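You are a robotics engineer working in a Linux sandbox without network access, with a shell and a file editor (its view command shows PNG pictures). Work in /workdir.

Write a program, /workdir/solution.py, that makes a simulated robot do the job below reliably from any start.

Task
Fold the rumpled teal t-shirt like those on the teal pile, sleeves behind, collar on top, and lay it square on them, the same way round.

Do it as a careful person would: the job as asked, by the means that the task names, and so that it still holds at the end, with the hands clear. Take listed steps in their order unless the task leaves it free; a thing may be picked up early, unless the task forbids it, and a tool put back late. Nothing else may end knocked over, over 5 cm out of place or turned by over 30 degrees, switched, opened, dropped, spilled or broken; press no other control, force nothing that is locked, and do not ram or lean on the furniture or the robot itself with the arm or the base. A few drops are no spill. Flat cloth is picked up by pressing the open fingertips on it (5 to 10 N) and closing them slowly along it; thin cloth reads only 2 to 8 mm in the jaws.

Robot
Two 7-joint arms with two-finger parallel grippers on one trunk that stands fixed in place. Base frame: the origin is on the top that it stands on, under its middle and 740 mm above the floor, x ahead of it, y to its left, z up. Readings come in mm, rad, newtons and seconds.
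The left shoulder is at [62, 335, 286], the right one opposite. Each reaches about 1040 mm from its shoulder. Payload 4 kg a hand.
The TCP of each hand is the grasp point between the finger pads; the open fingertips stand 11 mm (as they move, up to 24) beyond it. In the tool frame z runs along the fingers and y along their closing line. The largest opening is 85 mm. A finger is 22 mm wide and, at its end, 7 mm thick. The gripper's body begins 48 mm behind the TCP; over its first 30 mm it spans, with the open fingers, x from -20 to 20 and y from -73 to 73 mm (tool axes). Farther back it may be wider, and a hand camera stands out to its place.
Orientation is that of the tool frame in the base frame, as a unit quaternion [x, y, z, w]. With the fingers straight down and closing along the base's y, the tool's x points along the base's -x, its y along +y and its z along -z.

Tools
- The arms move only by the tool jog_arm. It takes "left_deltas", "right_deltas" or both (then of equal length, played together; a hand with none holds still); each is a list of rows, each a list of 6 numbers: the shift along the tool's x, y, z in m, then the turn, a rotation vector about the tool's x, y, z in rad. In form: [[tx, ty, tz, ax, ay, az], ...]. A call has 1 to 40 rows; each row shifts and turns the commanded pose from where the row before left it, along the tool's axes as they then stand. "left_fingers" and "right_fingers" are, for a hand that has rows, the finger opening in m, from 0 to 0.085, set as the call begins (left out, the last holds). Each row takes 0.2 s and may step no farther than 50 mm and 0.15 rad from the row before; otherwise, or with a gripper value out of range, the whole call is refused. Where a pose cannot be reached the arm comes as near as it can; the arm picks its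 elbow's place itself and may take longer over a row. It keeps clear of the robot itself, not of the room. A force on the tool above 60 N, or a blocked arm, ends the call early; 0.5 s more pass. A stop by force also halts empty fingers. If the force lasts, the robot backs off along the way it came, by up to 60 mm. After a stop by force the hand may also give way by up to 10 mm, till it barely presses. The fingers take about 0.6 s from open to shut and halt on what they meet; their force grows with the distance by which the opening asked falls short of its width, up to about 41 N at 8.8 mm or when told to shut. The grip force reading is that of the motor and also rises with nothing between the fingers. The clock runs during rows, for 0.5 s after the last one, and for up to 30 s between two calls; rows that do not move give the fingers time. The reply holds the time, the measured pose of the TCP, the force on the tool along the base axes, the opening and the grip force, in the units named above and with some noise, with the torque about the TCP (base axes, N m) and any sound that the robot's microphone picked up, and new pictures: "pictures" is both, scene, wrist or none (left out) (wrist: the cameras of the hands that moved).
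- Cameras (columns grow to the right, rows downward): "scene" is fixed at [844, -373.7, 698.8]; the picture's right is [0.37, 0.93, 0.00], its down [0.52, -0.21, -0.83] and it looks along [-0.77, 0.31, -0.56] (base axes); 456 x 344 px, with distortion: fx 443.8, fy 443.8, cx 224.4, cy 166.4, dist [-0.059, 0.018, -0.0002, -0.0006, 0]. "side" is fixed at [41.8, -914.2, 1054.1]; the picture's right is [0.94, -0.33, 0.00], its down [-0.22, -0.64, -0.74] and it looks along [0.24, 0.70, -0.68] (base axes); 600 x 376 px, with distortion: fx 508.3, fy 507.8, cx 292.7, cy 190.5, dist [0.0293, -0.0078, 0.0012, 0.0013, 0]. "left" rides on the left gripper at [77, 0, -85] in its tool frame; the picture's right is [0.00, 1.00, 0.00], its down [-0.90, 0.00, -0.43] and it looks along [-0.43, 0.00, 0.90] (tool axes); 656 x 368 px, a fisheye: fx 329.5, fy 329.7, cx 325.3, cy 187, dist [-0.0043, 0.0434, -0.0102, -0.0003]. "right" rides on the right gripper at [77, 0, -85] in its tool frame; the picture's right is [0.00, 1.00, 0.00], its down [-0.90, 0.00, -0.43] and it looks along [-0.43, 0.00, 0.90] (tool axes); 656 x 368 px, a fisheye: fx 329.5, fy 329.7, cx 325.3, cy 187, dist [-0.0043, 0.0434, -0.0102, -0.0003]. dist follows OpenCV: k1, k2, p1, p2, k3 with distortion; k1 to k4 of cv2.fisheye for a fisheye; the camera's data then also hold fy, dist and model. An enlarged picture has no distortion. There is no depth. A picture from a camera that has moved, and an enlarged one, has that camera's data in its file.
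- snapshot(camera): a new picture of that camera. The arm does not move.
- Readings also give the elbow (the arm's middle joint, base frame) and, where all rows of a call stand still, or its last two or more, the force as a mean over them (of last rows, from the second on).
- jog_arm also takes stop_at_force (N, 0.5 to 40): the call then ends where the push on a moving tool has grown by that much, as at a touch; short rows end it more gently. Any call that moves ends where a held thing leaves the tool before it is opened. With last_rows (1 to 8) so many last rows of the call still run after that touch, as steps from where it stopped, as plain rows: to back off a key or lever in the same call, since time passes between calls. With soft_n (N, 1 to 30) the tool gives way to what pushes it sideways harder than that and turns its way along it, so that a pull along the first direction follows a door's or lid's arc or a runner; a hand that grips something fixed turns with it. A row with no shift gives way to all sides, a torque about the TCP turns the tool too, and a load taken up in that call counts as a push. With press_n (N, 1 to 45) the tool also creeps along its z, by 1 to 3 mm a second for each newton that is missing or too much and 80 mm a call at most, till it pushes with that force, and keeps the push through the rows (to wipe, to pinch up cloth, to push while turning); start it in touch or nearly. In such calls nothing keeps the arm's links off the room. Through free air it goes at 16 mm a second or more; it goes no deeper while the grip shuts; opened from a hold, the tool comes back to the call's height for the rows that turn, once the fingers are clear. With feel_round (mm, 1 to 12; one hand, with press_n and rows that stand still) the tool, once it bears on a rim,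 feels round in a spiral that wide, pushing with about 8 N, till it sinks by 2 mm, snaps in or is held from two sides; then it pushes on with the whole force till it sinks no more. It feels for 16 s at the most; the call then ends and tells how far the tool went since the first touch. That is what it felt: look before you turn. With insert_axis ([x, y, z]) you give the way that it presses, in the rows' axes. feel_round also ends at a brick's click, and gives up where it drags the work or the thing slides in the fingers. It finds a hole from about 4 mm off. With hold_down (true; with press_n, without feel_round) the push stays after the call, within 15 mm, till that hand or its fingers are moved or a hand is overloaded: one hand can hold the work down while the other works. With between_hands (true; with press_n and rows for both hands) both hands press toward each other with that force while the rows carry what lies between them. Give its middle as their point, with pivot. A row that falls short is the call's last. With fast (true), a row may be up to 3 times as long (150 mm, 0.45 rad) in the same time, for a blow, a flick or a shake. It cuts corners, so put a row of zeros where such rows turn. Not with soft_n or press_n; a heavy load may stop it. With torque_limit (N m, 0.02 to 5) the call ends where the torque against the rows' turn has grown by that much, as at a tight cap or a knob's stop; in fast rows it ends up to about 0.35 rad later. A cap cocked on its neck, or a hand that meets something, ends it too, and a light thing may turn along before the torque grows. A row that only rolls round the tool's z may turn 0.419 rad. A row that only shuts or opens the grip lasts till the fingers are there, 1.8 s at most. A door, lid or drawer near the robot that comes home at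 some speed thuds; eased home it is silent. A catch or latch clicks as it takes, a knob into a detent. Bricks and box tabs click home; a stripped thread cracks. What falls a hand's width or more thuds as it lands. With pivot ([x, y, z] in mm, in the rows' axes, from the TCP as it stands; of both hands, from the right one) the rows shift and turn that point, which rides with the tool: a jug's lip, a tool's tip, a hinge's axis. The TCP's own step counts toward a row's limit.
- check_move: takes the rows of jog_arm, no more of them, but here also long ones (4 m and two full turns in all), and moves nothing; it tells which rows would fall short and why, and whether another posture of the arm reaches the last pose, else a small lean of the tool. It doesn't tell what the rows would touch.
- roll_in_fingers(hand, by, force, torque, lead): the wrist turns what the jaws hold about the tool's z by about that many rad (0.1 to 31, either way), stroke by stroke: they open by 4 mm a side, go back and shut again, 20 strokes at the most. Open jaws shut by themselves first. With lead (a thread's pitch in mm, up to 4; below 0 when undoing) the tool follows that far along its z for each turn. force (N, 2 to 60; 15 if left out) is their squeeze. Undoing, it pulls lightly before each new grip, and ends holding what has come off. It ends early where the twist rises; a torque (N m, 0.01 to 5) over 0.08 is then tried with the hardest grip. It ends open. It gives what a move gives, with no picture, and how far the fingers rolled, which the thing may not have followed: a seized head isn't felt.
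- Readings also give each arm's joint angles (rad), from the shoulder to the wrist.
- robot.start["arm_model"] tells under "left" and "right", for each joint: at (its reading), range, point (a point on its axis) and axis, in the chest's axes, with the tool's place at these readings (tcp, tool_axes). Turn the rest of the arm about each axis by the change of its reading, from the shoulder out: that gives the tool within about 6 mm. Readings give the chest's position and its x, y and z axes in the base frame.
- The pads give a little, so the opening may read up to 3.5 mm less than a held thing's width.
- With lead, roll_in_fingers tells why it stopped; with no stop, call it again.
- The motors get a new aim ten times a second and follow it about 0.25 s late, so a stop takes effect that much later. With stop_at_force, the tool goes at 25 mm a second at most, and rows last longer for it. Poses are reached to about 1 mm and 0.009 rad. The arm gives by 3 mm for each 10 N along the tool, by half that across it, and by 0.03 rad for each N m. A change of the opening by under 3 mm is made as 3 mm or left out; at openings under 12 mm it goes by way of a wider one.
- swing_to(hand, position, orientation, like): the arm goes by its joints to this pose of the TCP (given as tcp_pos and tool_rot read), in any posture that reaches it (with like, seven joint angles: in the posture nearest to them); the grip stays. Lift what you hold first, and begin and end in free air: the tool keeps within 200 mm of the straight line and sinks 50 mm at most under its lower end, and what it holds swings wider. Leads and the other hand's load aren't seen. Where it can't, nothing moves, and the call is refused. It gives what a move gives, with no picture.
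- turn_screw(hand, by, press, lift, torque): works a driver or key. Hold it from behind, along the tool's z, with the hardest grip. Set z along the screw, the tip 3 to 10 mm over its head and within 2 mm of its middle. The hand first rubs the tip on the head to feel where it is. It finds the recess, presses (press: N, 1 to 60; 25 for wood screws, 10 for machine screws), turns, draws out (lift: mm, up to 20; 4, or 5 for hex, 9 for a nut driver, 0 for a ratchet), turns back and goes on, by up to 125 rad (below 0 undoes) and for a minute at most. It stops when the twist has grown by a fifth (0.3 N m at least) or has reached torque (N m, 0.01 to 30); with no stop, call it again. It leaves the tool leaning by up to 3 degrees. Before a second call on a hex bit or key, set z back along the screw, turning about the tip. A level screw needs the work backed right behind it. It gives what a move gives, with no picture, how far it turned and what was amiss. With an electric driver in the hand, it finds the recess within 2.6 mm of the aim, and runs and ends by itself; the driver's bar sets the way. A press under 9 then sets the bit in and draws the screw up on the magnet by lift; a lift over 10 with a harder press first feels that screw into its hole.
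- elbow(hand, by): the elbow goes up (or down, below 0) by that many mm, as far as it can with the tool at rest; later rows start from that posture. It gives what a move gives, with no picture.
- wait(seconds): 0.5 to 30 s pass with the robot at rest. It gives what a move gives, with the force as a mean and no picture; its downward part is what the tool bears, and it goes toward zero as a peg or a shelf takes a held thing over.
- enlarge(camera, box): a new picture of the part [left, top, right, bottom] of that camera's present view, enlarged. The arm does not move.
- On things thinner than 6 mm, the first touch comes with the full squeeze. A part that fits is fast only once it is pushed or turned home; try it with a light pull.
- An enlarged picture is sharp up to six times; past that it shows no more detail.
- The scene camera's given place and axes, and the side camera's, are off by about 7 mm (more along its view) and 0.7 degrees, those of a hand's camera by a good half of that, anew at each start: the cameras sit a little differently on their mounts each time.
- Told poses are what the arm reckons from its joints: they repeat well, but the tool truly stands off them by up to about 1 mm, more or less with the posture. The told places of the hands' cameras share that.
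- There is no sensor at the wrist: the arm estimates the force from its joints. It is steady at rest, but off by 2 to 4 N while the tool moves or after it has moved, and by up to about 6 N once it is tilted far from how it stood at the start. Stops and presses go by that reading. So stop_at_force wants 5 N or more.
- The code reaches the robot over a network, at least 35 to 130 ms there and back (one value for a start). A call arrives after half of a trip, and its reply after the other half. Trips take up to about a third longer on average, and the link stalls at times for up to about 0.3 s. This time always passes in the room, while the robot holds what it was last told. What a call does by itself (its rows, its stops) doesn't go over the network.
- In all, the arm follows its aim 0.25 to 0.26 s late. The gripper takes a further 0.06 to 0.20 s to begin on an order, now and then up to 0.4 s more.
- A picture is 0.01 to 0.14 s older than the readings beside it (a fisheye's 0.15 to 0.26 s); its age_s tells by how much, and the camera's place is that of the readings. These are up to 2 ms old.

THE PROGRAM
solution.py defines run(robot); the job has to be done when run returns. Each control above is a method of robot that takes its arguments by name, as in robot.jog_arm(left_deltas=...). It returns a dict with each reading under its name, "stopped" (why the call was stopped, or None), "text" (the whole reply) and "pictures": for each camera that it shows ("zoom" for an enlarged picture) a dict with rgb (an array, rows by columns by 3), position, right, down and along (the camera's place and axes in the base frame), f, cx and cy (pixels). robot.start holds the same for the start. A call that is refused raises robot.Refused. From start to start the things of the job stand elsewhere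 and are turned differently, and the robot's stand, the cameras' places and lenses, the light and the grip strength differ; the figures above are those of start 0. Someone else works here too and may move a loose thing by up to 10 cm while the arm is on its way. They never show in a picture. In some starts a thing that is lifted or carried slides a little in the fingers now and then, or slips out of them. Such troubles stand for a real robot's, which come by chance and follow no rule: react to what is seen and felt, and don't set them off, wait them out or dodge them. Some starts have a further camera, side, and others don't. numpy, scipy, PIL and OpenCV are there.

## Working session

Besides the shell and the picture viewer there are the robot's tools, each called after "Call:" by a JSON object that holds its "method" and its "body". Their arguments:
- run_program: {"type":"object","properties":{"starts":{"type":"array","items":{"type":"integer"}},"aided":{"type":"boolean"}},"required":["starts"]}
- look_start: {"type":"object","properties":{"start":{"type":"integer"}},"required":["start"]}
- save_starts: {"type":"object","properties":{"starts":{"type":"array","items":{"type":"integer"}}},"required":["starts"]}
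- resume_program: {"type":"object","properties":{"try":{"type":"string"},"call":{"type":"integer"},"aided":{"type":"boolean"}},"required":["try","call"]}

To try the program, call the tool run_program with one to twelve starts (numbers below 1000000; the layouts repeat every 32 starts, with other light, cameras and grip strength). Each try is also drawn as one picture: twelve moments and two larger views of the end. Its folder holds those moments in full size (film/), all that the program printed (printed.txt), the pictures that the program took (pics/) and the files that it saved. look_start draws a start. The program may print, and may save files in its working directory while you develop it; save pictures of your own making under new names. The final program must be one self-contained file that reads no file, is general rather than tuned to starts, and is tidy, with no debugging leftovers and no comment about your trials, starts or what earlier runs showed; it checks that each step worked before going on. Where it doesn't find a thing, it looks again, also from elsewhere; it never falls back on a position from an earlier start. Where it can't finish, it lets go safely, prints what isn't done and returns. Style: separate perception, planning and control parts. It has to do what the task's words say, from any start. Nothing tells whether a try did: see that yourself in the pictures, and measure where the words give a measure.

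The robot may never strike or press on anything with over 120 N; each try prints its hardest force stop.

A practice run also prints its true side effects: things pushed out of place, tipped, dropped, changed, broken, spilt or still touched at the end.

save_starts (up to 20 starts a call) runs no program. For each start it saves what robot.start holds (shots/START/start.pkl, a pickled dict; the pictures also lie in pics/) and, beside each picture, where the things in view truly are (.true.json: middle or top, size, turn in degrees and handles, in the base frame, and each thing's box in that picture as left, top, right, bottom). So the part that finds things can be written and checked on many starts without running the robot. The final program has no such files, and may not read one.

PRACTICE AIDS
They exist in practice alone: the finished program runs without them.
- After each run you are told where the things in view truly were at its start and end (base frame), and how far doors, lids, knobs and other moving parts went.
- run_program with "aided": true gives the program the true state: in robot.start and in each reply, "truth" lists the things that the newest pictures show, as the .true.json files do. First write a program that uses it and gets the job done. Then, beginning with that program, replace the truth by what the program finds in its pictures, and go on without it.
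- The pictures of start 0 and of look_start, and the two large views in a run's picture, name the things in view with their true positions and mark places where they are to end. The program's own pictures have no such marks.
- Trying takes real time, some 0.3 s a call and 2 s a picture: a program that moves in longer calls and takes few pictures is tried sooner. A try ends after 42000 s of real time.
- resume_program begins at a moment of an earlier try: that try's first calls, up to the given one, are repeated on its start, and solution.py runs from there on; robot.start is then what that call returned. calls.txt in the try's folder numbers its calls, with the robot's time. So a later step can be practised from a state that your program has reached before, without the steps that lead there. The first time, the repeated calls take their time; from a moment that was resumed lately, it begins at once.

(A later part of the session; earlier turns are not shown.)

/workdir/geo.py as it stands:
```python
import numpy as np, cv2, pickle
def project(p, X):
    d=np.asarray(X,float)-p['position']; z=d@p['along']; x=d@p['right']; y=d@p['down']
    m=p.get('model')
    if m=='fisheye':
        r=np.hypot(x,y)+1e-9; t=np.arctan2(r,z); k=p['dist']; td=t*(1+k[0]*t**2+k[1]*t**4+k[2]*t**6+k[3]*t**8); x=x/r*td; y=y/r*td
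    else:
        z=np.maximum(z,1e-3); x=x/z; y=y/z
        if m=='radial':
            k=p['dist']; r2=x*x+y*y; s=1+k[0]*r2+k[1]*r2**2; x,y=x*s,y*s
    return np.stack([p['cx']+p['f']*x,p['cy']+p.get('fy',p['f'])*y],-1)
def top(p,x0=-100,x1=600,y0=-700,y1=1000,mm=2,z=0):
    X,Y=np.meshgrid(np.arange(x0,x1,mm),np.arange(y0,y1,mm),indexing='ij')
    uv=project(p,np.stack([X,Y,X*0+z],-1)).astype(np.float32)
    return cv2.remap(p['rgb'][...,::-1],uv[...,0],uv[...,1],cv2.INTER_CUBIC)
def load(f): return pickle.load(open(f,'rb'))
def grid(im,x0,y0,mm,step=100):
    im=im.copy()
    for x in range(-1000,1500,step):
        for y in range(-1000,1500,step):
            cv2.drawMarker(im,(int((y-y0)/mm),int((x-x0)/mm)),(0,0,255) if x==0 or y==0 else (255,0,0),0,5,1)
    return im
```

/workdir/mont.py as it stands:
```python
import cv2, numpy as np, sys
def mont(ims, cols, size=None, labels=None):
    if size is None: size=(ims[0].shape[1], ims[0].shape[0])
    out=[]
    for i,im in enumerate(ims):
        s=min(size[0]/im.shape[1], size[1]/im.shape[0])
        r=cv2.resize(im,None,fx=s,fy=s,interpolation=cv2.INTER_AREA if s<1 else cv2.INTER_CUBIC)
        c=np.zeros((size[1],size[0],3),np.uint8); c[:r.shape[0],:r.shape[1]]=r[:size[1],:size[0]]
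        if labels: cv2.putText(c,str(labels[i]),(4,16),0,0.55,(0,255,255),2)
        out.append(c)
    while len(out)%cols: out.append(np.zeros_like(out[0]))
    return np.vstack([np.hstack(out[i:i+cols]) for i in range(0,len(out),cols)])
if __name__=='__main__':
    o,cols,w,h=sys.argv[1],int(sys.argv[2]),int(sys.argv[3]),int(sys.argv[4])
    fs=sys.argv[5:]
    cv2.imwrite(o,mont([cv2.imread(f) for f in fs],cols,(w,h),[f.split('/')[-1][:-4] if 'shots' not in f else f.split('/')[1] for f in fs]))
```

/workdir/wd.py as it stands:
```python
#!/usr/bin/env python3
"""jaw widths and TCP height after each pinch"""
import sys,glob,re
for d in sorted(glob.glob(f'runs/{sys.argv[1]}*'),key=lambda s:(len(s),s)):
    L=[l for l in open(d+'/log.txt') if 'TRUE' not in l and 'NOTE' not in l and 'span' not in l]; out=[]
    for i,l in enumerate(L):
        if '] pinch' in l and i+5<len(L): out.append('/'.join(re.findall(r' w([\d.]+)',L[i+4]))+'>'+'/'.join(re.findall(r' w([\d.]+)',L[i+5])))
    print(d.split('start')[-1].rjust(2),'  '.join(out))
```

```bash
cd /workdir; ./wd.py 018; grep -h "NOTE" runs/018_start*/log.txt | cut -c14-120 | sort | uniq -c | sort -rn | head -8; ./lk.py 018 6 1.2 '-1' 80 440 -180 180 75; cp v/a.jpg v/b.jpg; ./lk.py 018 9 2.2 '-5,-3,-2' 10 530 -200 220 5
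```

```text
 0 4.0>85.2/3.6  2.0/3.6>2.0/3.2  1.6/2.4>1.6/2.0  1.6/2.4>0.8/2.4  3.6>84.8/3.6  1.6/3.2>1.6/3.2  0.0/0.0>  1.6>85.2/1.6
 1 5.2>85.3/4.8  2.4/3.2>2.4/2.8  1.5/2.4>1.5/2.4  2.8/2.4>2.8/2.4  3.2/3.6>3.2/3.6  1.5/2.8>  6.9/6.0>6.9/5.6
 2 4.4>85.1/4.4  2.1/3.2>2.1/2.9  2.1/2.5>2.1/2.5  3.2/2.9>3.2/2.9  5.5/2.5>5.1/2.5  3.2/3.6>  6.1/7.2>6.1/6.8
 3 4.0>85.2/3.6  4.0/2.0>3.6/2.0  3.2/2.3>3.2/2.3  3.2/2.9>3.2/2.9  2.3/2.9>2.3/2.9  1.6/2.9>  8.1/6.8>6.8/6.4
 4 3.9>85.0/3.9  3.1/5.5>2.7/5.1  2.3/3.1>2.3/3.1  3.5/2.7>3.1/2.7  2.7/2.7>2.7/2.7  2.3/2.7>  9.0/8.2>7.4/7.4
 5 4.0>85.1/3.5  2.9/2.4>2.9/2.4  2.4/2.4>2.0/2.4  4.0/1.5>3.5/1.5  2.9/3.3>2.9/3.3  4.0/2.9>  7.3/7.3>6.8/7.3
 6 4.0>85.1/3.6  4.8/2.9>4.4/2.9  2.1/3.6>2.1/3.2  2.9/2.5>2.9/2.5  2.5/4.8>2.5/4.4  4.0/2.9>  8.0/7.2>6.8/6.5
 7 3.6>85.2/3.6  2.4/3.6>2.4/3.6  1.9/1.9>1.9/1.9  3.1/2.4>3.1/2.4  2.4/2.4>2.4/2.4  1.9/2.4>  4.8/6.0>4.8/5.5
 8 4.0>85.3/4.0  2.7/3.6>2.7/3.6  2.7/3.6>2.7/3.1  2.3/1.7>2.1/1.7  3.6/2.3>3.1/2.3  2.3/3.6>2.3/3.6  1.7/3.1>  7.6/6.1>7.1/5.7
 9 4.0>85.1/4.0  4.8/3.6>4.0/3.6  2.5/3.2>2.5/2.9  1.5/2.5>1.5/2.5  2.1/3.2>2.1/3.2  2.9/3.2>2.9/3.2  4.4/2.1>  9.1/6.5>8.4/6.5
10 4.1>85.3/3.6  3.2/2.0>2.4/2.0  3.2/2.8>3.2/2.8  3.2/2.4>3.2/2.4  2.4/2.4>2.4/2.4  4.3/2.4>  10.4/10.4>9.9/9.9
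11 4.1>85.3/3.7  2.7/3.1>2.4/3.1  2.4/2.7>2.4/2.7  3.1/2.4>3.1/2.4  2.4/2.0>2.4/2.0  3.1/3.7>  9.2/8.8>9.2/8.5
      2 NOTE right hand out of reach, approached as far as the arm can: row 6 (row 6: the arm would meet the robot'
      1 NOTE right hand out of reach, approached as far as the arm can: row 3 (row 3: the arm would meet the robot'
      1 NOTE right hand out of reach, approached as far as the arm can: row 2 (row 2: the arm would meet the robot'
      1 NOTE right hand out of reach, approached as far as the arm can: row 1 (row 1: the arm would meet the robot'
```

View /workdir/v/b.jpg

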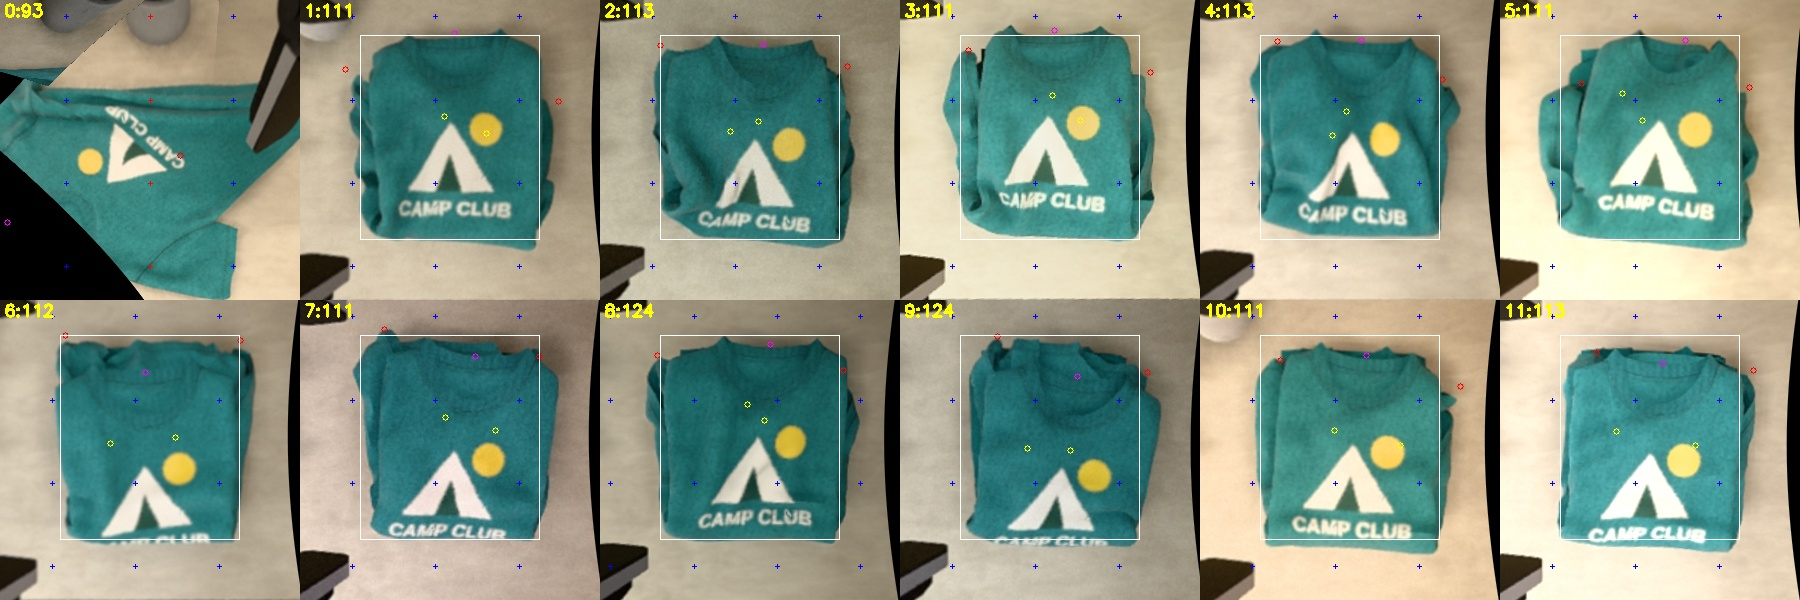

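View /workdir/v/a.jpg

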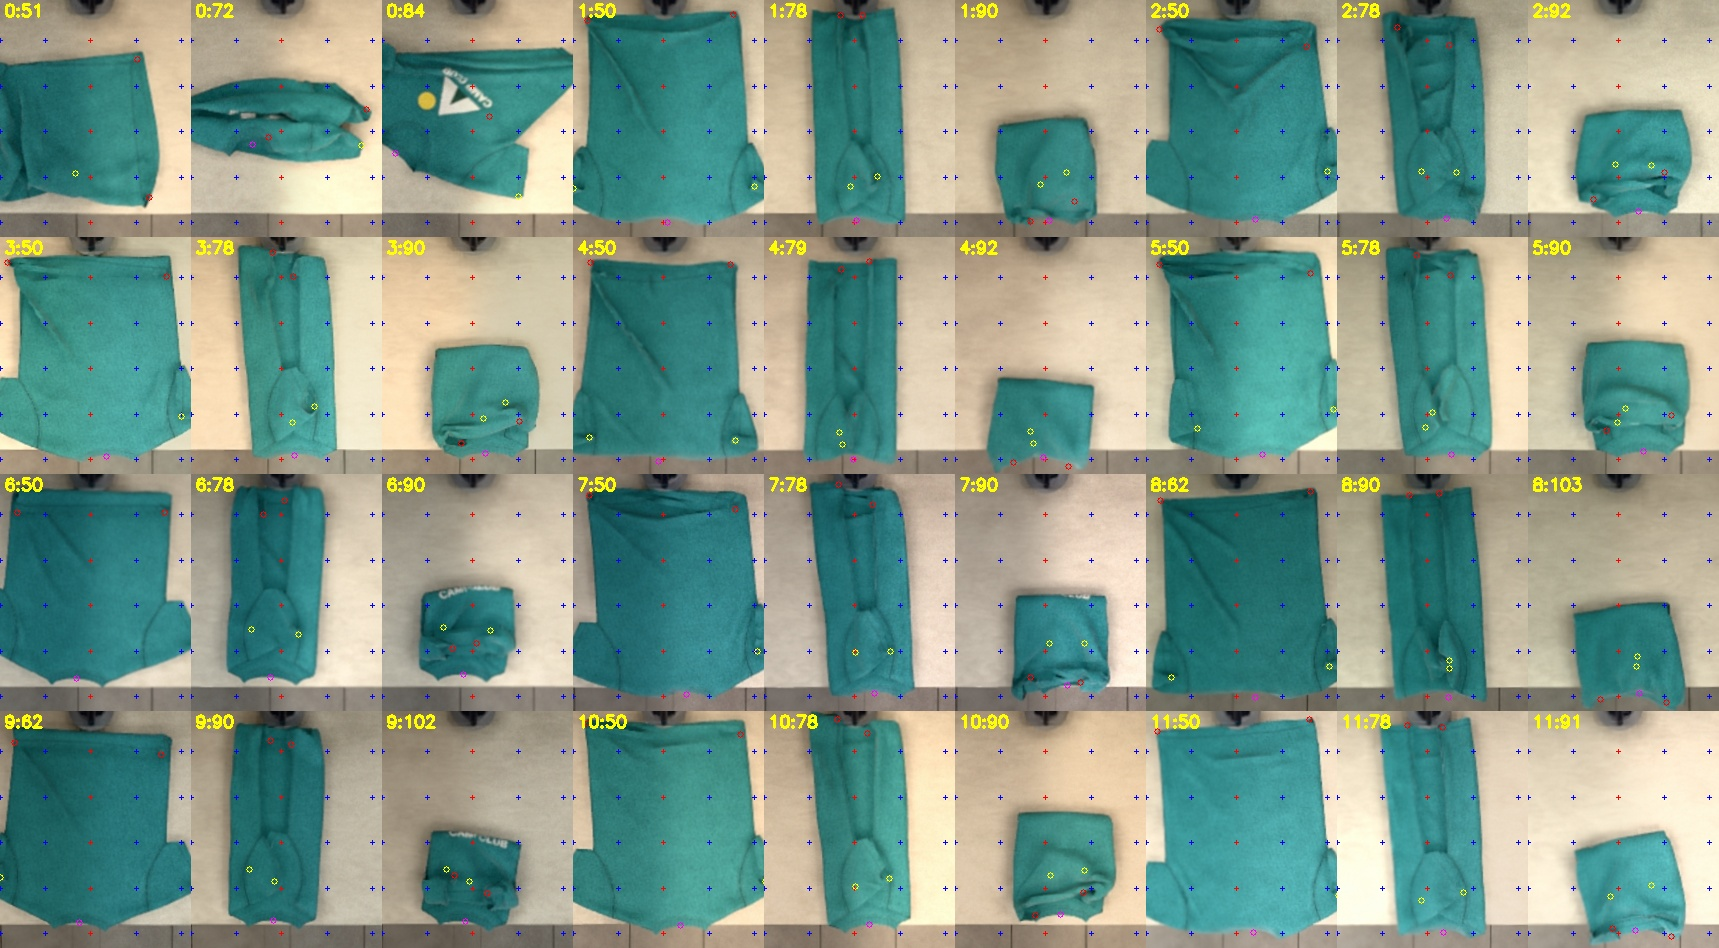

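```bash
cd /workdir && ls && ls runs | tail -30 && wc -l src/*.py && cat mk.sh
```

```text
cr.py
data.py
fake.py
geo.py
kin.py
last.sh
lg.sh
lk.py
mk.sh
mont.py
old
pics
runs
sh.py
shots
solution.py
src
start0
tv.py
v
wd.py
014_start9
015_start1
015_start2
016_start0
016_start1
016_start10
016_start11
016_start2
016_start3
016_start4
016_start5
016_start6
016_start7
016_start8
016_start9
017_start0
017_start1
017_start2
018_start0
018_start1
018_start10
018_start11
018_start2
018_start3
018_start4
018_start5
018_start6
018_start7
018_start8
018_start9
   37 src/a_base.py
  248 src/b_perc.py
   44 src/c_plan.py
  201 src/d_control.py
   12 src/e1.py
   51 src/e2.py
   12 src/e3.py
   21 src/e_common.py
  300 src/e_job.py
   89 src/lib0.py
   40 src/z_debug.py
 1055 total
#!/bin/bash
cd /workdir; cat src/a_base.py src/b_perc.py src/c_plan.py src/d_control.py "$@" src/z_debug.py > solution.py; python3 -c "import solution"; date
```

```bash
cd /workdir && cat src/a_base.py src/b_perc.py
```

```text
import itertools

import cv2
import numpy as np
from scipy import ndimage, optimize
from scipy.spatial.transform import Rotation as Rot

HANDS = ("left", "right")
OTHER = {"left": "right", "right": "left"}
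SIDE = {"left": 1.0, "right": -1.0}


def unit(v):
    v = np.asarray(v, float)
    return v / max(np.linalg.norm(v), 1e-9)


def perp(v):
    return np.array([-v[1], v[0]], float)


def heading(v):
    return float(np.degrees(np.arctan2(v[1], v[0])))


def towards(degrees):
    return np.array([np.cos(np.radians(degrees)), np.sin(np.radians(degrees))])


def wrap(degrees, period=360.0):
    return (degrees + period / 2) % period - period / 2


class Setback(Exception):
    """A step did not give the result that the next one needs."""


# --------------------------------------------------------------- perception

CELL = 2.0
MAP_X, MAP_Y = np.arange(-160.0, 660.0, CELL), np.arange(-660.0, 1060.0, CELL)
MAP_ORIGIN = np.array([MAP_X[0], MAP_Y[0]])
MAP_POINTS = np.stack(np.meshgrid(MAP_X, MAP_Y, indexing="ij"), -1)

# Half of the t-shirt's pattern: (across from the middle, along from the hem), in mm.
HEM_WIDTH, SHIRT_LENGTH = 348.0, 482.0
PATTERN_EDGES = ([(0, 0), (174, 0), (174, 260)], [(158, 434), (70, 473), (56, 482), (0, 471)])


def project(picture, points):
    """Pixel places of base-frame points in a hand camera's picture."""
    offset = np.asarray(points, float) - picture["position"]
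    x, y, z = (offset @ picture[axis] for axis in ("right", "down", "along"))
    radius = np.hypot(x, y) + 1e-9
    angle = np.minimum(np.arctan2(radius, z), 1.5)
    scale = angle * np.polyval([*picture["dist"][::-1], 1.0], angle ** 2) / radius
    return np.stack([picture["cx"] + picture["f"] * x * scale, picture["cy"] + picture["fy"] * y * scale], -1)


def camera_axes(picture):
    return np.array([picture["right"], picture["down"], picture["along"]])


def remounted(picture, error):
    """The picture with its camera shifted and turned in the camera's own axes."""
    axes = camera_axes(picture)
    right, down, along = Rot.from_rotvec(error[3:]).as_matrix().T @ axes
    return dict(picture, position=picture["position"] + error[:3] @ axes, right=right, down=down, along=along)


def finger_mask(shape):
    """Where the wide-open fingers hide the view of a hand's camera."""
    mask = np.zeros(shape[:2], np.uint8)
    finger = np.array([[0.225, 0.62], [0.325, 0.62], [0.345, 0.78], [0.29, 1.0], [0.0, 1.0], [0.02, 0.85], [0.13, 0.8]])
    for corners in (finger, finger * [-1, 1] + [0.98, 0]):
        cv2.fillPoly(mask, [np.int32(corners * [shape[1], shape[0]])], 1)
    return mask


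def top_view(picture, height, points=MAP_POINTS):
    """The picture laid out on a level plane at that height, and where it is valid."""
    pixels = project(picture, np.dstack([points, np.full(points.shape[:2], height)])).astype(np.float32)
    rgb = cv2.remap(picture["rgb"], pixels, None, cv2.INTER_LINEAR)
    seen = cv2.remap(1 - finger_mask(picture["rgb"].shape), pixels, None, cv2.INTER_NEAREST)
    return rgb, seen > 0


def grain(rgb):
    """The fine texture of a top view, free of the light's level."""
    level = np.log(rgb.astype(np.float32).sum(-1) + 30.0)
    return cv2.GaussianBlur(level, (0, 0), 1.2) - cv2.GaussianBlur(level, (0, 0), 5.0)


def grain_matches(first, second, half=18, search=14):
    """Pairs of map places at which two textures show the same patch of bare table."""
    pairs, margin = [], half + search
    for i in range(margin, first.shape[0] - margin, 24):
        for j in range(margin, first.shape[1] - margin, 24):
            patch, twin = (g[i - half:i + half + 1, j - half:j + half + 1] for g in (first, second))
            if not (0.004 < np.abs(patch).max() < 0.07 and 0.004 < np.abs(twin).max() < 0.07):
                continue
            window = np.clip(second[i - margin:i + margin + 1, j - margin:j + margin + 1], -0.07, 0.07)
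            score = cv2.matchTemplate(window, patch, cv2.TM_CCOEFF_NORMED)
            a, b = np.unravel_index(score.argmax(), score.shape)
            if score[a, b] > 0.55 and 0 < a < 2 * search and 0 < b < 2 * search:
                fine = [(s[2] - s[0]) / (4 * s[1] - 2 * s[0] - 2 * s[2] + 1e-9)
                        for s in (score[a - 1:a + 2, b], score[a, b - 1:b + 2])]
                pairs.append((MAP_POINTS[i, j], MAP_POINTS[i, j] + CELL * (np.array([a, b]) - search + fine)))
    return np.array(pairs).reshape(-1, 2, 2)


def calibrate(views, table_edge):
    """Mounting errors of the hand cameras that make all views of the table top agree."""
    textures = [grain(top_view(picture, 0.0)[0]) for _, picture in views]
    for texture in textures:
        texture[MAP_X > table_edge - 10] = 1.0
    sightings = []
    for a, b in itertools.combinations(range(len(views)), 2):
        pairs = grain_matches(textures[a], textures[b])
        if len(pairs):
            sightings.append([(n, (np.c_[spots, np.zeros(len(spots))] - views[n][1]["position"])
                               @ camera_axes(views[n][1]).T) for n, spots in ((a, pairs[:, 0]), (b, pairs[:, 1]))])
    usual = np.array([4.0, 4.0, 4.0, 0.007, 0.007, 0.007])

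    def errors(x):
        return dict(zip(HANDS, x.reshape(2, 6) * usual))

    def misfit(x):
        cameras = [remounted(picture, errors(x)[hand]) for hand, picture in views]

        def landing(n, rays):
            rays, origin = rays @ camera_axes(cameras[n]), cameras[n]["position"]
            return origin[:2] - rays[:, :2] * origin[2] / rays[:, 2:]

        return np.concatenate([x] + [(landing(*one) - landing(*two)).ravel() for one, two in sightings])

    return errors(optimize.least_squares(misfit, np.zeros(12), loss="soft_l1").x)


def find_table_edge(pictures):
    """The x of the table's front edge: a drop in brightness that runs across the whole view."""
    edges = []
    for picture in pictures:
        rgb, seen = top_view(picture, 0.0)
        drop = -ndimage.gaussian_filter(np.log(rgb[..., 0] + 10.0), 2.5, order=(1, 0))
        drop[~ndimage.binary_erosion(seen, iterations=8)] = 0.0
        profile = np.percentile(drop[:, np.abs(MAP_Y) < 380], 40, axis=1)
        if profile.max() > 0.01:
            edges.append(MAP_X[profile.argmax()])
    return float(np.mean(edges)) if edges else None


def tealness(rgb):
    """About 0.5 on the cloth and below 0 on the table, whatever the brightness."""
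    r, g, b = np.moveaxis(rgb.astype(np.float32), -1, 0)
    cyan = np.minimum(g, 1.15 * b) - 3 * np.maximum(b - 1.35 * g, 0) - 3 * np.maximum(0.68 * g - b, 0)
    return (cyan - r) / (g + r + 20.0)


class Patch:
    """One connected piece of teal cloth as seen from above."""

    def __init__(self, mask, printed):
        self.mask = mask
        self.points = MAP_POINTS[mask]
        self.print_points = MAP_POINTS[mask & printed]
        self.area = len(self.points) * CELL ** 2
        self.centre = self.points.mean(0)
        contours, _ = cv2.findContours(mask.astype(np.uint8), cv2.RETR_EXTERNAL, cv2.CHAIN_APPROX_NONE)
        rough = max(contours, key=len)[:, 0, ::-1] * CELL + MAP_ORIGIN
        rough = ndimage.gaussian_filter1d(rough, 1.0, axis=0, mode="wrap")
        if cv2.contourArea(np.float32(rough), oriented=True) < 0:
            rough = rough[::-1]
        run = np.r_[0, np.cumsum(np.linalg.norm(np.diff(rough, axis=0), axis=1))]
        self.outline = np.stack([np.interp(np.arange(0, run[-1], CELL), run, c) for c in rough.T], -1)
        inner, outer = ndimage.distance_transform_edt(mask), ndimage.distance_transform_edt(~mask)
        self._depth = CELL * np.where(mask, inner - 0.5, 0.5 - outer)

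    def depth(self, points):
        """How far inside the outline the points lie; below 0 outside."""
        cells = (np.atleast_2d(points) - MAP_ORIGIN).T / CELL
        return ndimage.map_coordinates(self._depth, cells, order=1, mode="nearest")

    def shows_print(self):
        return len(self.print_points) * CELL ** 2 > 1200

    def box(self):
        """Centre, heading (within 45 degrees of x) and size of the smallest rectangle round it."""
        angle = wrap(cv2.minAreaRect(np.float32(self.outline))[2], 90.0)
        axes = np.array([towards(angle), perp(towards(angle))])
        local = self.outline @ axes.T
        return (local.min(0) + local.max(0)) / 2 @ axes, angle, np.ptp(local, axis=0) + CELL


def find_patches(pictures, height=4.0):
    """All pieces of teal cloth in the pictures, the largest first."""
    teal, weight, bright = 0.0, 1e-6, 0.0
    for picture in pictures:
        rgb, seen = top_view(picture, height)
        offset = np.linalg.norm(MAP_POINTS - picture["position"][:2], axis=-1) / (picture["position"][2] - height)
        trust = seen * np.exp(-np.minimum(12.0 * offset ** 2, 9.0))
        teal, weight = teal + trust * tealness(rgb), weight + trust
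        bright = bright + trust * rgb[..., 0] / (np.percentile(picture["rgb"][..., 0], 80) + 1.0)
    cloth = ndimage.binary_opening(teal / weight > 0.13)
    labels, count = ndimage.label(ndimage.binary_fill_holes(cloth))
    printed = ~cloth & (bright / weight > 0.55)
    sizes = np.bincount(labels.ravel())
    patches = [Patch(labels == n, printed) for n in range(1, count + 1) if sizes[n] * CELL ** 2 > 8000]
    return sorted(patches, key=lambda patch: -patch.area)


def find_tips(patch, reach=30.0):
    """Convex corners of the outline as (index, turn in degrees), the sharpest first."""
    line, k = patch.outline, int(reach / CELL)
    before, after = line - np.roll(line, k, 0), np.roll(line, -k, 0) - line
    turn = wrap(np.degrees(np.arctan2(after[:, 1], after[:, 0]) - np.arctan2(before[:, 1], before[:, 0])))
    peaks = np.flatnonzero((turn == ndimage.maximum_filter1d(turn, 2 * k + 1, mode="wrap")) & (turn > 35))
    return sorted(((int(i), turn[i]) for i in peaks), key=lambda tip: -tip[1])


def find_hem(patch, near=None):
    """The hem's two corners, counter-clockwise: a straight edge of its width between square corners."""
    line, best, lowest = patch.outline, None, 1.0
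    for (i, _), (j, _) in itertools.permutations(find_tips(patch), 2):
        edge = np.roll(line, -i, 0)[:(j - i) % len(line) + 1]
        width, along = np.linalg.norm(line[j] - line[i]), unit(line[j] - line[i])
        sides = [unit(line[(n + way * int(90 / CELL)) % len(line)] - line[n]) for n, way in ((i, -1), (j, 1))]
        slants = [wrap(heading(side) - heading(along) - 90.0) for side in sides]
        flaws = [max(width - HEM_WIDTH, (HEM_WIDTH - 20 - width) / 4, 0) / 20,
                 np.abs((edge - line[i]) @ perp(along)).max() / 40, slants[0] / 45, slants[1] / 45]
        flaw = np.linalg.norm(flaws)
        flaw = np.hypot(0.8 * flaw, np.linalg.norm((line[i] + line[j]) / 2 - near) / 250)
        if flaw < lowest:
            best, lowest = (line[i], line[j]), flaw
    return best


class Layout:
    """The frame of a shirt that lies open: origin amid the hem, `along` toward the collar."""

    def __init__(self, origin, angle, width=HEM_WIDTH, length=SHIRT_LENGTH):
        self.origin, self.angle, self.width, self.length = np.asarray(origin, float), wrap(angle), width, length
        self.along = towards(angle)
        self.across = perp(self.along)
        self.misfit = self.worst = 0.0

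    def place(self, across, along):
        return self.origin + np.multiply.outer(across, self.across) + np.multiply.outer(along, self.along)

    def local(self, points):
        return (points - self.origin) @ np.array([self.across, self.along]).T


def fit_pattern(patch, table_edge, folded=(), angles=range(0, 360, 30)):
    """Fits the hem, sides, shoulders and neck of the pattern to the outline, less the folded sides."""
    half = np.vstack([np.linspace(a, b, int(np.linalg.norm(np.subtract(a, b)) / 12) + 1, endpoint=False)
                      for edge in PATTERN_EDGES for a, b in zip(edge, edge[1:])])
    marks = np.vstack([half, half * [-1, 1]])
    for side in folded:
        marks = marks[side * marks[:, 0] < 85]

    def layout(x):
        return Layout(x[:2] - 0.52 * SHIRT_LENGTH * towards(x[2]), x[2], HEM_WIDTH + x[3], SHIRT_LENGTH + x[4])

    def gaps(x):
        shape = layout(x)
        spots = shape.place(marks[:, 0] * shape.width / HEM_WIDTH, marks[:, 1] * shape.length / SHIRT_LENGTH)
        spots[:, 0] = np.minimum(spots[:, 0], table_edge + 16.0)
        return np.r_[patch.depth(spots) * np.where(np.abs(marks[:, 0]) > 170, 1.0, 0.4), 0.3 * x[3:]]

    limit = np.array([np.inf, np.inf, np.inf, 30.0, 45.0])
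    fits = [optimize.least_squares(gaps, np.r_[patch.centre, angle, 0, 0], loss="soft_l1", f_scale=4.0,
                                   bounds=(-limit, limit), max_nfev=25) for angle in angles]
    best = min(fits, key=lambda fit: fit.cost)
    result = layout(best.x)
    result.misfit, result.worst = np.abs(best.fun[:-2]).mean(), np.percentile(np.abs(best.fun[:-2]), 96)
    return result




def find_pile(picture, height=58.0):
    """Centre, heading and size of the pile of folded shirts."""
    piles = [patch for patch in find_patches([picture], height) if patch.centre[1] > 400]
    return piles[0].box() if piles else None
```

```bash
cd /workdir && cat src/c_plan.py src/d_control.py src/z_debug.py
```

```text
# ----------------------------------------------------------------- planning

def tip_grasp(patch, end, inset=16.0):
    """Where to pinch the tip of cloth at `end`, and along which line to close."""
    behind = patch.points[np.linalg.norm(patch.points - end, axis=1) < 45].mean(0)
    out = unit(end - behind)
    return end - inset * out, perp(out)


def farthest(patch, direction):
    reach = patch.points @ unit(direction)
    ends = patch.points[reach > reach.max() - 3.0]
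    return ends[np.linalg.norm(ends - np.median(ends, axis=0), axis=1).argmin()]


def loosest_end(patch):
    """The tip that stands out of a heap the most: far from its middle, with little cloth round it."""
    def standing_out(end):
        around = (np.linalg.norm(patch.points - end, axis=1) < 50).sum() * CELL ** 2
        return np.linalg.norm(end - patch.centre) - around / 25

    return max(patch.outline[::2], key=standing_out)


def by_hand(grasps):
    """Gives the grasp farther to the left to the left hand."""
    return dict(zip(HANDS, sorted(grasps, key=lambda grasp: -grasp[0][1])))


def edge_point(patch, inside, out):
    """Where a line from a point inside the cloth leaves it."""
    line = np.asarray(inside) + np.outer(np.arange(0.0, 300.0), out)
    return line[np.argmax(patch.depth(line) < 0)]


def edge_grasp(edge, out, bite, opening):
    """A pinch across an edge, with the inner pad that far inside it."""
    return edge + (opening / 2 - bite) * out, out


def corner_grasp(patch, out, bite, opening):
    """A pinch across the corner that lies farthest in that direction."""
    reach = patch.outline @ out
    return edge_grasp(patch.outline[reach > reach.max() - 2.5].mean(0) + out, out, bite, opening)
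# ------------------------------------------------------------------ control

FINGERS_DOWN = Rot.from_quat([1, 0, 0, 0])
UPPER_ARM, FOREARM, WRIST_TO_TCP = 421.0, 314.0, 310.0
HAND_BALLS = np.array([[0, 0, 0, 22], [0, 36, -50, 26], [0, -36, -50, 26], [0, 0, -110, 46], [0, 0, -180, 48],
                       [0, 0, -250, 48], [0, 0, -310, 55], [77, 0, -85, 28], [60, 0, -160, 45], [-45, 0, -100, 25]])


def pose(xy, z, yaw, lean=(0.0, 0.0)):
    """A hand pose: TCP, heading of the camera's side, and lean of the fingers (degrees)."""
    return np.array([xy[0], xy[1], z, yaw, lean[0], lean[1]], float)


def rotation(p):
    lean = Rot.from_rotvec([p[5], -p[4], 0.0], degrees=True)
    return lean * Rot.from_euler("z", p[3], degrees=True) * FINGERS_DOWN


def tip_length(opening):
    """How far the fingertips stand beyond the TCP."""
    return 24.0 - 57.0 * (1.0 - np.sqrt(1.0 - (opening / 114.0 - 0.105) ** 2))


def fingertip_pose(spot, floor, yaw, pitch=0.0, opening=0.0):
    """The pose that sets the fingertips at the spot, pitched toward the camera's side."""
    side, angle, tip = towards(yaw), np.radians(pitch), tip_length(opening)
    height = floor + tip * np.cos(angle) + 10.0 * abs(np.sin(angle))
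    return pose(np.asarray(spot)[:2] - side * (tip - 8.0) * np.sin(angle), height, yaw, side * pitch)


def tip_pose(xy, z, yaw, lean=(0.0, 0.0)):
    """The pose that puts the tips of the shut fingers at that place."""
    p = pose(xy, z, yaw, lean)
    p[:3] -= rotation(p).apply([0, 0, tip_length(0.0)])
    return p


def tip_of(p):
    return p[:3] + rotation(p).apply([0, 0, tip_length(0.0)])


def raised(p, by):
    return p + np.array([0, 0, by, 0, 0, 0.0])


def shifted(p, xy, z=0.0):
    return p + np.array([xy[0], xy[1], z, 0, 0, 0.0])


class Arms:
    """Moves both hands through poses given in the base frame."""

    def __init__(self, robot):
        self.robot = robot
        self.state = dict(robot.start)
        chest = np.array(robot.start["chest position"])
        self.shoulder = {h: chest + robot.start["arm_model"][h]["point"][1] for h in HANDS}
        self.aim = {h: self.measured(h) for h in HANDS}

    def bearing(self, hand, xy):
        return heading(np.asarray(xy)[:2] - self.shoulder[hand][:2])

    def measured(self, hand):
        position = np.array(self.state[hand + "_tcp_pos"], float)
        turn = Rot.from_quat(self.state[hand + "_tool_rot"])
        along = turn.apply([0, 0, 1])
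        lean = unit(along[:2]) * np.degrees(np.arccos(np.clip(-along[2], -1, 1)))
        upright = Rot.from_rotvec([lean[1], -lean[0], 0.0], degrees=True).inv() * turn
        bearing = self.bearing(hand, position - WRIST_TO_TCP * along)
        yaw = bearing + wrap(heading(upright.apply([1, 0, 0])) - bearing)
        return pose(position, position[2], yaw, lean)

    def width(self, hand):
        return self.state[hand + "_grip_width"]

    def force(self, hand):
        return np.array(self.state[hand + "_ft_force"], float)

    def strain(self, hand, p):
        """By how many degrees the pose lies outside the arm's comfortable range."""
        along = rotation(p).apply([0, 0, 1])
        wrist = p[:3] - WRIST_TO_TCP * along - self.shoulder[hand]
        span = np.linalg.norm(wrist)
        reach = np.clip(span, 262.0, 727.0)
        drop = np.arccos((FOREARM ** 2 + reach ** 2 - UPPER_ARM ** 2) / (2 * FOREARM * reach))
        slope = np.arcsin(wrist[2] / span) - drop
        forearm = np.append(unit(wrist[:2]) * np.cos(slope), np.sin(slope))
        bend = np.degrees(np.arccos(np.clip(forearm @ along, -1, 1)))
        return max(bend - 106.0, 0.0) + abs(span - reach) / 3

    def reachable(self, hand, p):
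        """The pose with the least extra lean that keeps the arm off its joint limits."""
        out = np.r_[0, 0, 0, 0, towards(self.bearing(hand, p))]
        options = [p + out * extra for extra in sorted(range(-40, 92, 2), key=abs)]
        return min(options, key=lambda q: self.strain(hand, q))

    def intrusion(self, hand, p):
        """How deep the hand would reach into the trunk or the arms' feet."""
        centres = p[:3] + rotation(p).apply(HAND_BALLS[:, :3])
        columns = [((0.0, 0.0), 58.0, 130.0), ((-20.0, 0.0), 35.0, 900.0)]
        columns += [(self.shoulder[h][:2], 58.0, 400.0 if h == hand else 700.0) for h in HANDS]
        deepest = 0.0
        for middle, radius, top in columns:
            aside = np.linalg.norm(centres[:, :2] - middle, axis=1) - radius
            gap = np.where(centres[:, 2] > top, np.hypot(np.maximum(aside, 0), centres[:, 2] - top), aside)
            deepest = max(deepest, (HAND_BALLS[:, 3] - gap).max())
        return deepest

    def placed(self, hand, xy, z, yaw, lean=(0.0, 0.0)):
        """A pose with the fingertips at that place, leaning as much more as reach and room demand."""
        options = []
        for back in range(0, 41, 2):
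            p = self.reachable(hand, tip_pose(xy, z, yaw, np.subtract(lean, (back, 0))))
            options.append(tip_pose(xy, z, yaw, p[4:]))
            if self.intrusion(hand, options[-1]) == 0:
                break
        return min(options, key=lambda p: self.intrusion(hand, p))

    def stance(self, hand, spot, closing, opening, prefer=None, floor=0.0, swivel=90):
        """A pose with both fingertips on the floor round the spot, closing about along that line."""
        prefer = self.aim[hand][3] if prefer is None else prefer
        best, lowest = None, np.inf
        for twist, lean, flip in itertools.product(range(-swivel, swivel + 1, 15), range(-48, 49, 6), (90, -90)):
            cost = 0.6 * abs(twist) + 0.5 * abs(lean)
            if cost >= lowest:
                continue
            p = fingertip_pose(spot, floor, heading(closing) + twist + flip, lean, opening)
            bearing = self.bearing(hand, p[:3] - rotation(p).apply([0, 0, WRIST_TO_TCP]))
            p[3] = bearing + wrap(p[3] - bearing)
            cost += 8 * self.strain(hand, p) + 4 * self.intrusion(hand, p) + 0.05 * abs(p[3] - prefer)
            cost += 3 * max(abs(p[3] - bearing) - 140, 0)
            if cost < lowest:
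                best, lowest = p, cost
        return best

    def move(self, *stops, step=48.0, fingers=None, settle=0, **options):
        """Goes through the stops, each a dict of poses by hand, all hands in step."""
        hands = [h for h in HANDS if any(h in stop for stop in stops) or h in (fingers or {})]
        turn = 0.3 if options.get("fast") else 0.135
        paths = {h: [self.aim[h]] for h in hands}
        for stop in stops:
            legs = {h: (paths[h][-1], self.reachable(h, stop[h]) if h in stop else paths[h][-1]) for h in hands}
            rows = 1
            for a, b in legs.values():
                angle = np.radians(np.linalg.norm((b - a)[3:])) * 1.05
                rows = max(rows, int(np.ceil(max(np.linalg.norm((b - a)[:3]) / step, angle / turn))))
            while any(self._widest_turn(a, b, rows) > turn * 1.08 for a, b in legs.values()):
                rows += 1
            for h, (a, b) in legs.items():
                paths[h] += list(np.linspace(a, b, rows + 1)[1:])
        return self._play({h: path[1:] + path[-1:] * settle for h, path in paths.items()}, fingers or {}, options)

    @staticmethod
    def _widest_turn(a, b, rows):
        turns = [rotation(p) for p in np.linspace(a, b, rows + 1)]
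        return max((p.inv() * q).magnitude() for p, q in zip(turns, turns[1:]))

    def _play(self, paths, fingers, options):
        total = len(next(iter(paths.values())))
        if DRY: paths = {h: [raised(p, max(0, 135 * np.clip((520 - p[1]) / 250, 0, 1) - p[2])) for p in path] for h, path in paths.items()}; options = {k: v for k, v in options.items() if k == 'fast'}  #D
        for first in range(0, total, 40):
            call = dict(options)
            for hand, path in paths.items():
                rows = []
                for p in path[first:first + 40]:
                    back = rotation(self.aim[hand]).inv()
                    shift = back.apply(p[:3] - self.aim[hand][:3]) / 1000.0
                    rows.append(np.r_[shift, (back * rotation(p)).as_rotvec()].tolist())
                    self.aim[hand] = p
                call[hand + "_deltas"] = rows
                if hand in fingers:
                    call[hand + "_fingers"] = fingers[hand] / 1000.0
            self.state.update(self.robot.jog_arm(**call))
            arrived = not self.state["stopped"]
            for hand in paths:
                now = self.measured(hand)
                off = np.linalg.norm(now[:3] - self.aim[hand][:3])
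                askew = (rotation(now).inv() * rotation(self.aim[hand])).magnitude()
                short = f"{hand} hand out of reach" in self.state["text"] or off > 8.0 or askew > 0.06
                if short or self.state["stopped"] or "press_n" in options:
                    self.aim[hand] = now
                arrived = arrived and ("press_n" in options or off < 15.0)
            if not arrived:
                return False
        return True

    def set_fingers(self, openings, **options):
        return self.move(fingers=openings, settle=1, **options)

    def swing(self, hand, p, roll=0.0):
        """Takes the arm to the pose with its elbow up, or turned outward by a roll below 0."""
        p = self.reachable(hand, p)
        plain = np.radians([roll - SIDE[hand] * self.bearing(hand, p), 12, roll, 86, 0, 80, 0]).tolist()
        self.state.update(self.robot.swing_to(hand=hand, position=p[:3].tolist(), like=plain,
                                              orientation=rotation(p).as_quat().tolist()))
        self.aim[hand] = self.measured(hand)

    def roll(self, hand):
        """How far the upper arm is rolled from the elbow-up posture."""
        return np.degrees(self.state[hand + "_joint angles"][2])

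STARTS = {0:(474,-412),1:(470,-531),2:(356,-117),3:(367,-278),4:(453,-301),5:(482,-361),6:(498,-439),7:(431,-159),8:(461,-289),9:(438,-140),10:(404,-484),11:(445,-312)}
def which(robot):
    p = np.array(robot.start['right_tcp_pos'][:2]); return min(STARTS, key=lambda k: np.linalg.norm(p - STARTS[k]))


# ---- development wrapper
import time as _time, pickle as _pickle
_T0 = _time.time()
np.set_printoptions(precision=1, suppress=True, linewidth=200)
def log(*a):
    with open('log.txt', 'a') as f: f.write('[%4.0f] ' % (_time.time() - _T0) + ' '.join(str(x) for x in a) + '\n')
class _Spy:
    def __init__(s, r):
        s._r = r; s.start = r.start; s.Refused = r.Refused; s.n = 0; s.truth = None; s._truth(r.start)
        if 'arm_model' not in s.start or 'left_tcp_pos' not in s.start:
            s.start = dict(s.wait(seconds=0.5)); s.start['arm_model'] = {h: {'point': [0, [62.5, SIDE[h] * 334.8, 0]]} for h in HANDS}
    def _truth(s, rep):
        for t in rep.get('truth') or []:
            if t['name'] == 'teal t-shirt':
                s.truth = t; I = lambda v: np.array(v).astype(int).tolist()
                log('      TRUE', I(t['own_corners']), 'neck', I(t['neck']), 'open', t['lies_open'], 'top', t['top_z'], {k: v for k, v in t.items() if k not in ('name', 'centre', 'corners', 'own_corners', 'neck', 'lies_open', 'top_z')} or '')
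    def __getattr__(s, name):
        f = getattr(s._r, name)
        def call(**kw):
            rep = f(**kw); s.n += 1
            I = lambda v: np.round(v).astype(int).tolist()
            hs = [h for h in HANDS if h + '_tcp_pos' in rep and (h + '_deltas' in kw or name != 'jog_arm')]
            if hs: log(f'  #{s.n} {name} t={rep["time_s"]:.1f}', *[f"| {h[0]} {I(rep[h+'_tcp_pos'])} F{I(rep[h+'_ft_force'])} w{rep[h+'_grip_width']} q{I(np.degrees(rep[h+'_joint angles']))} e{I(rep[h+'_elbow'])}".replace(', ', ',') for h in hs], rep['stopped'] or '')
            for l in rep['text'].split('\n'):
                if hs and not l.startswith(('time_s', 'left_', 'right_', 'chest', 'left joints', 'right joints', 'stops so far', 'hardest press', 'stopped in')): log('      NOTE', l)
            if rep.get('pictures'):
                _pickle.dump(dict(pictures=rep['pictures'], truth=rep.get('truth')), open('c%03d.pkl' % s.n, 'wb')); 
                if not (name == 'snapshot' and s.lastname == 'snapshot'): s._truth(rep)
            s.lastname = name
            return rep
        return call
    lastname = ''
_run = run
def run(robot):
    _run(_Spy(robot))
```

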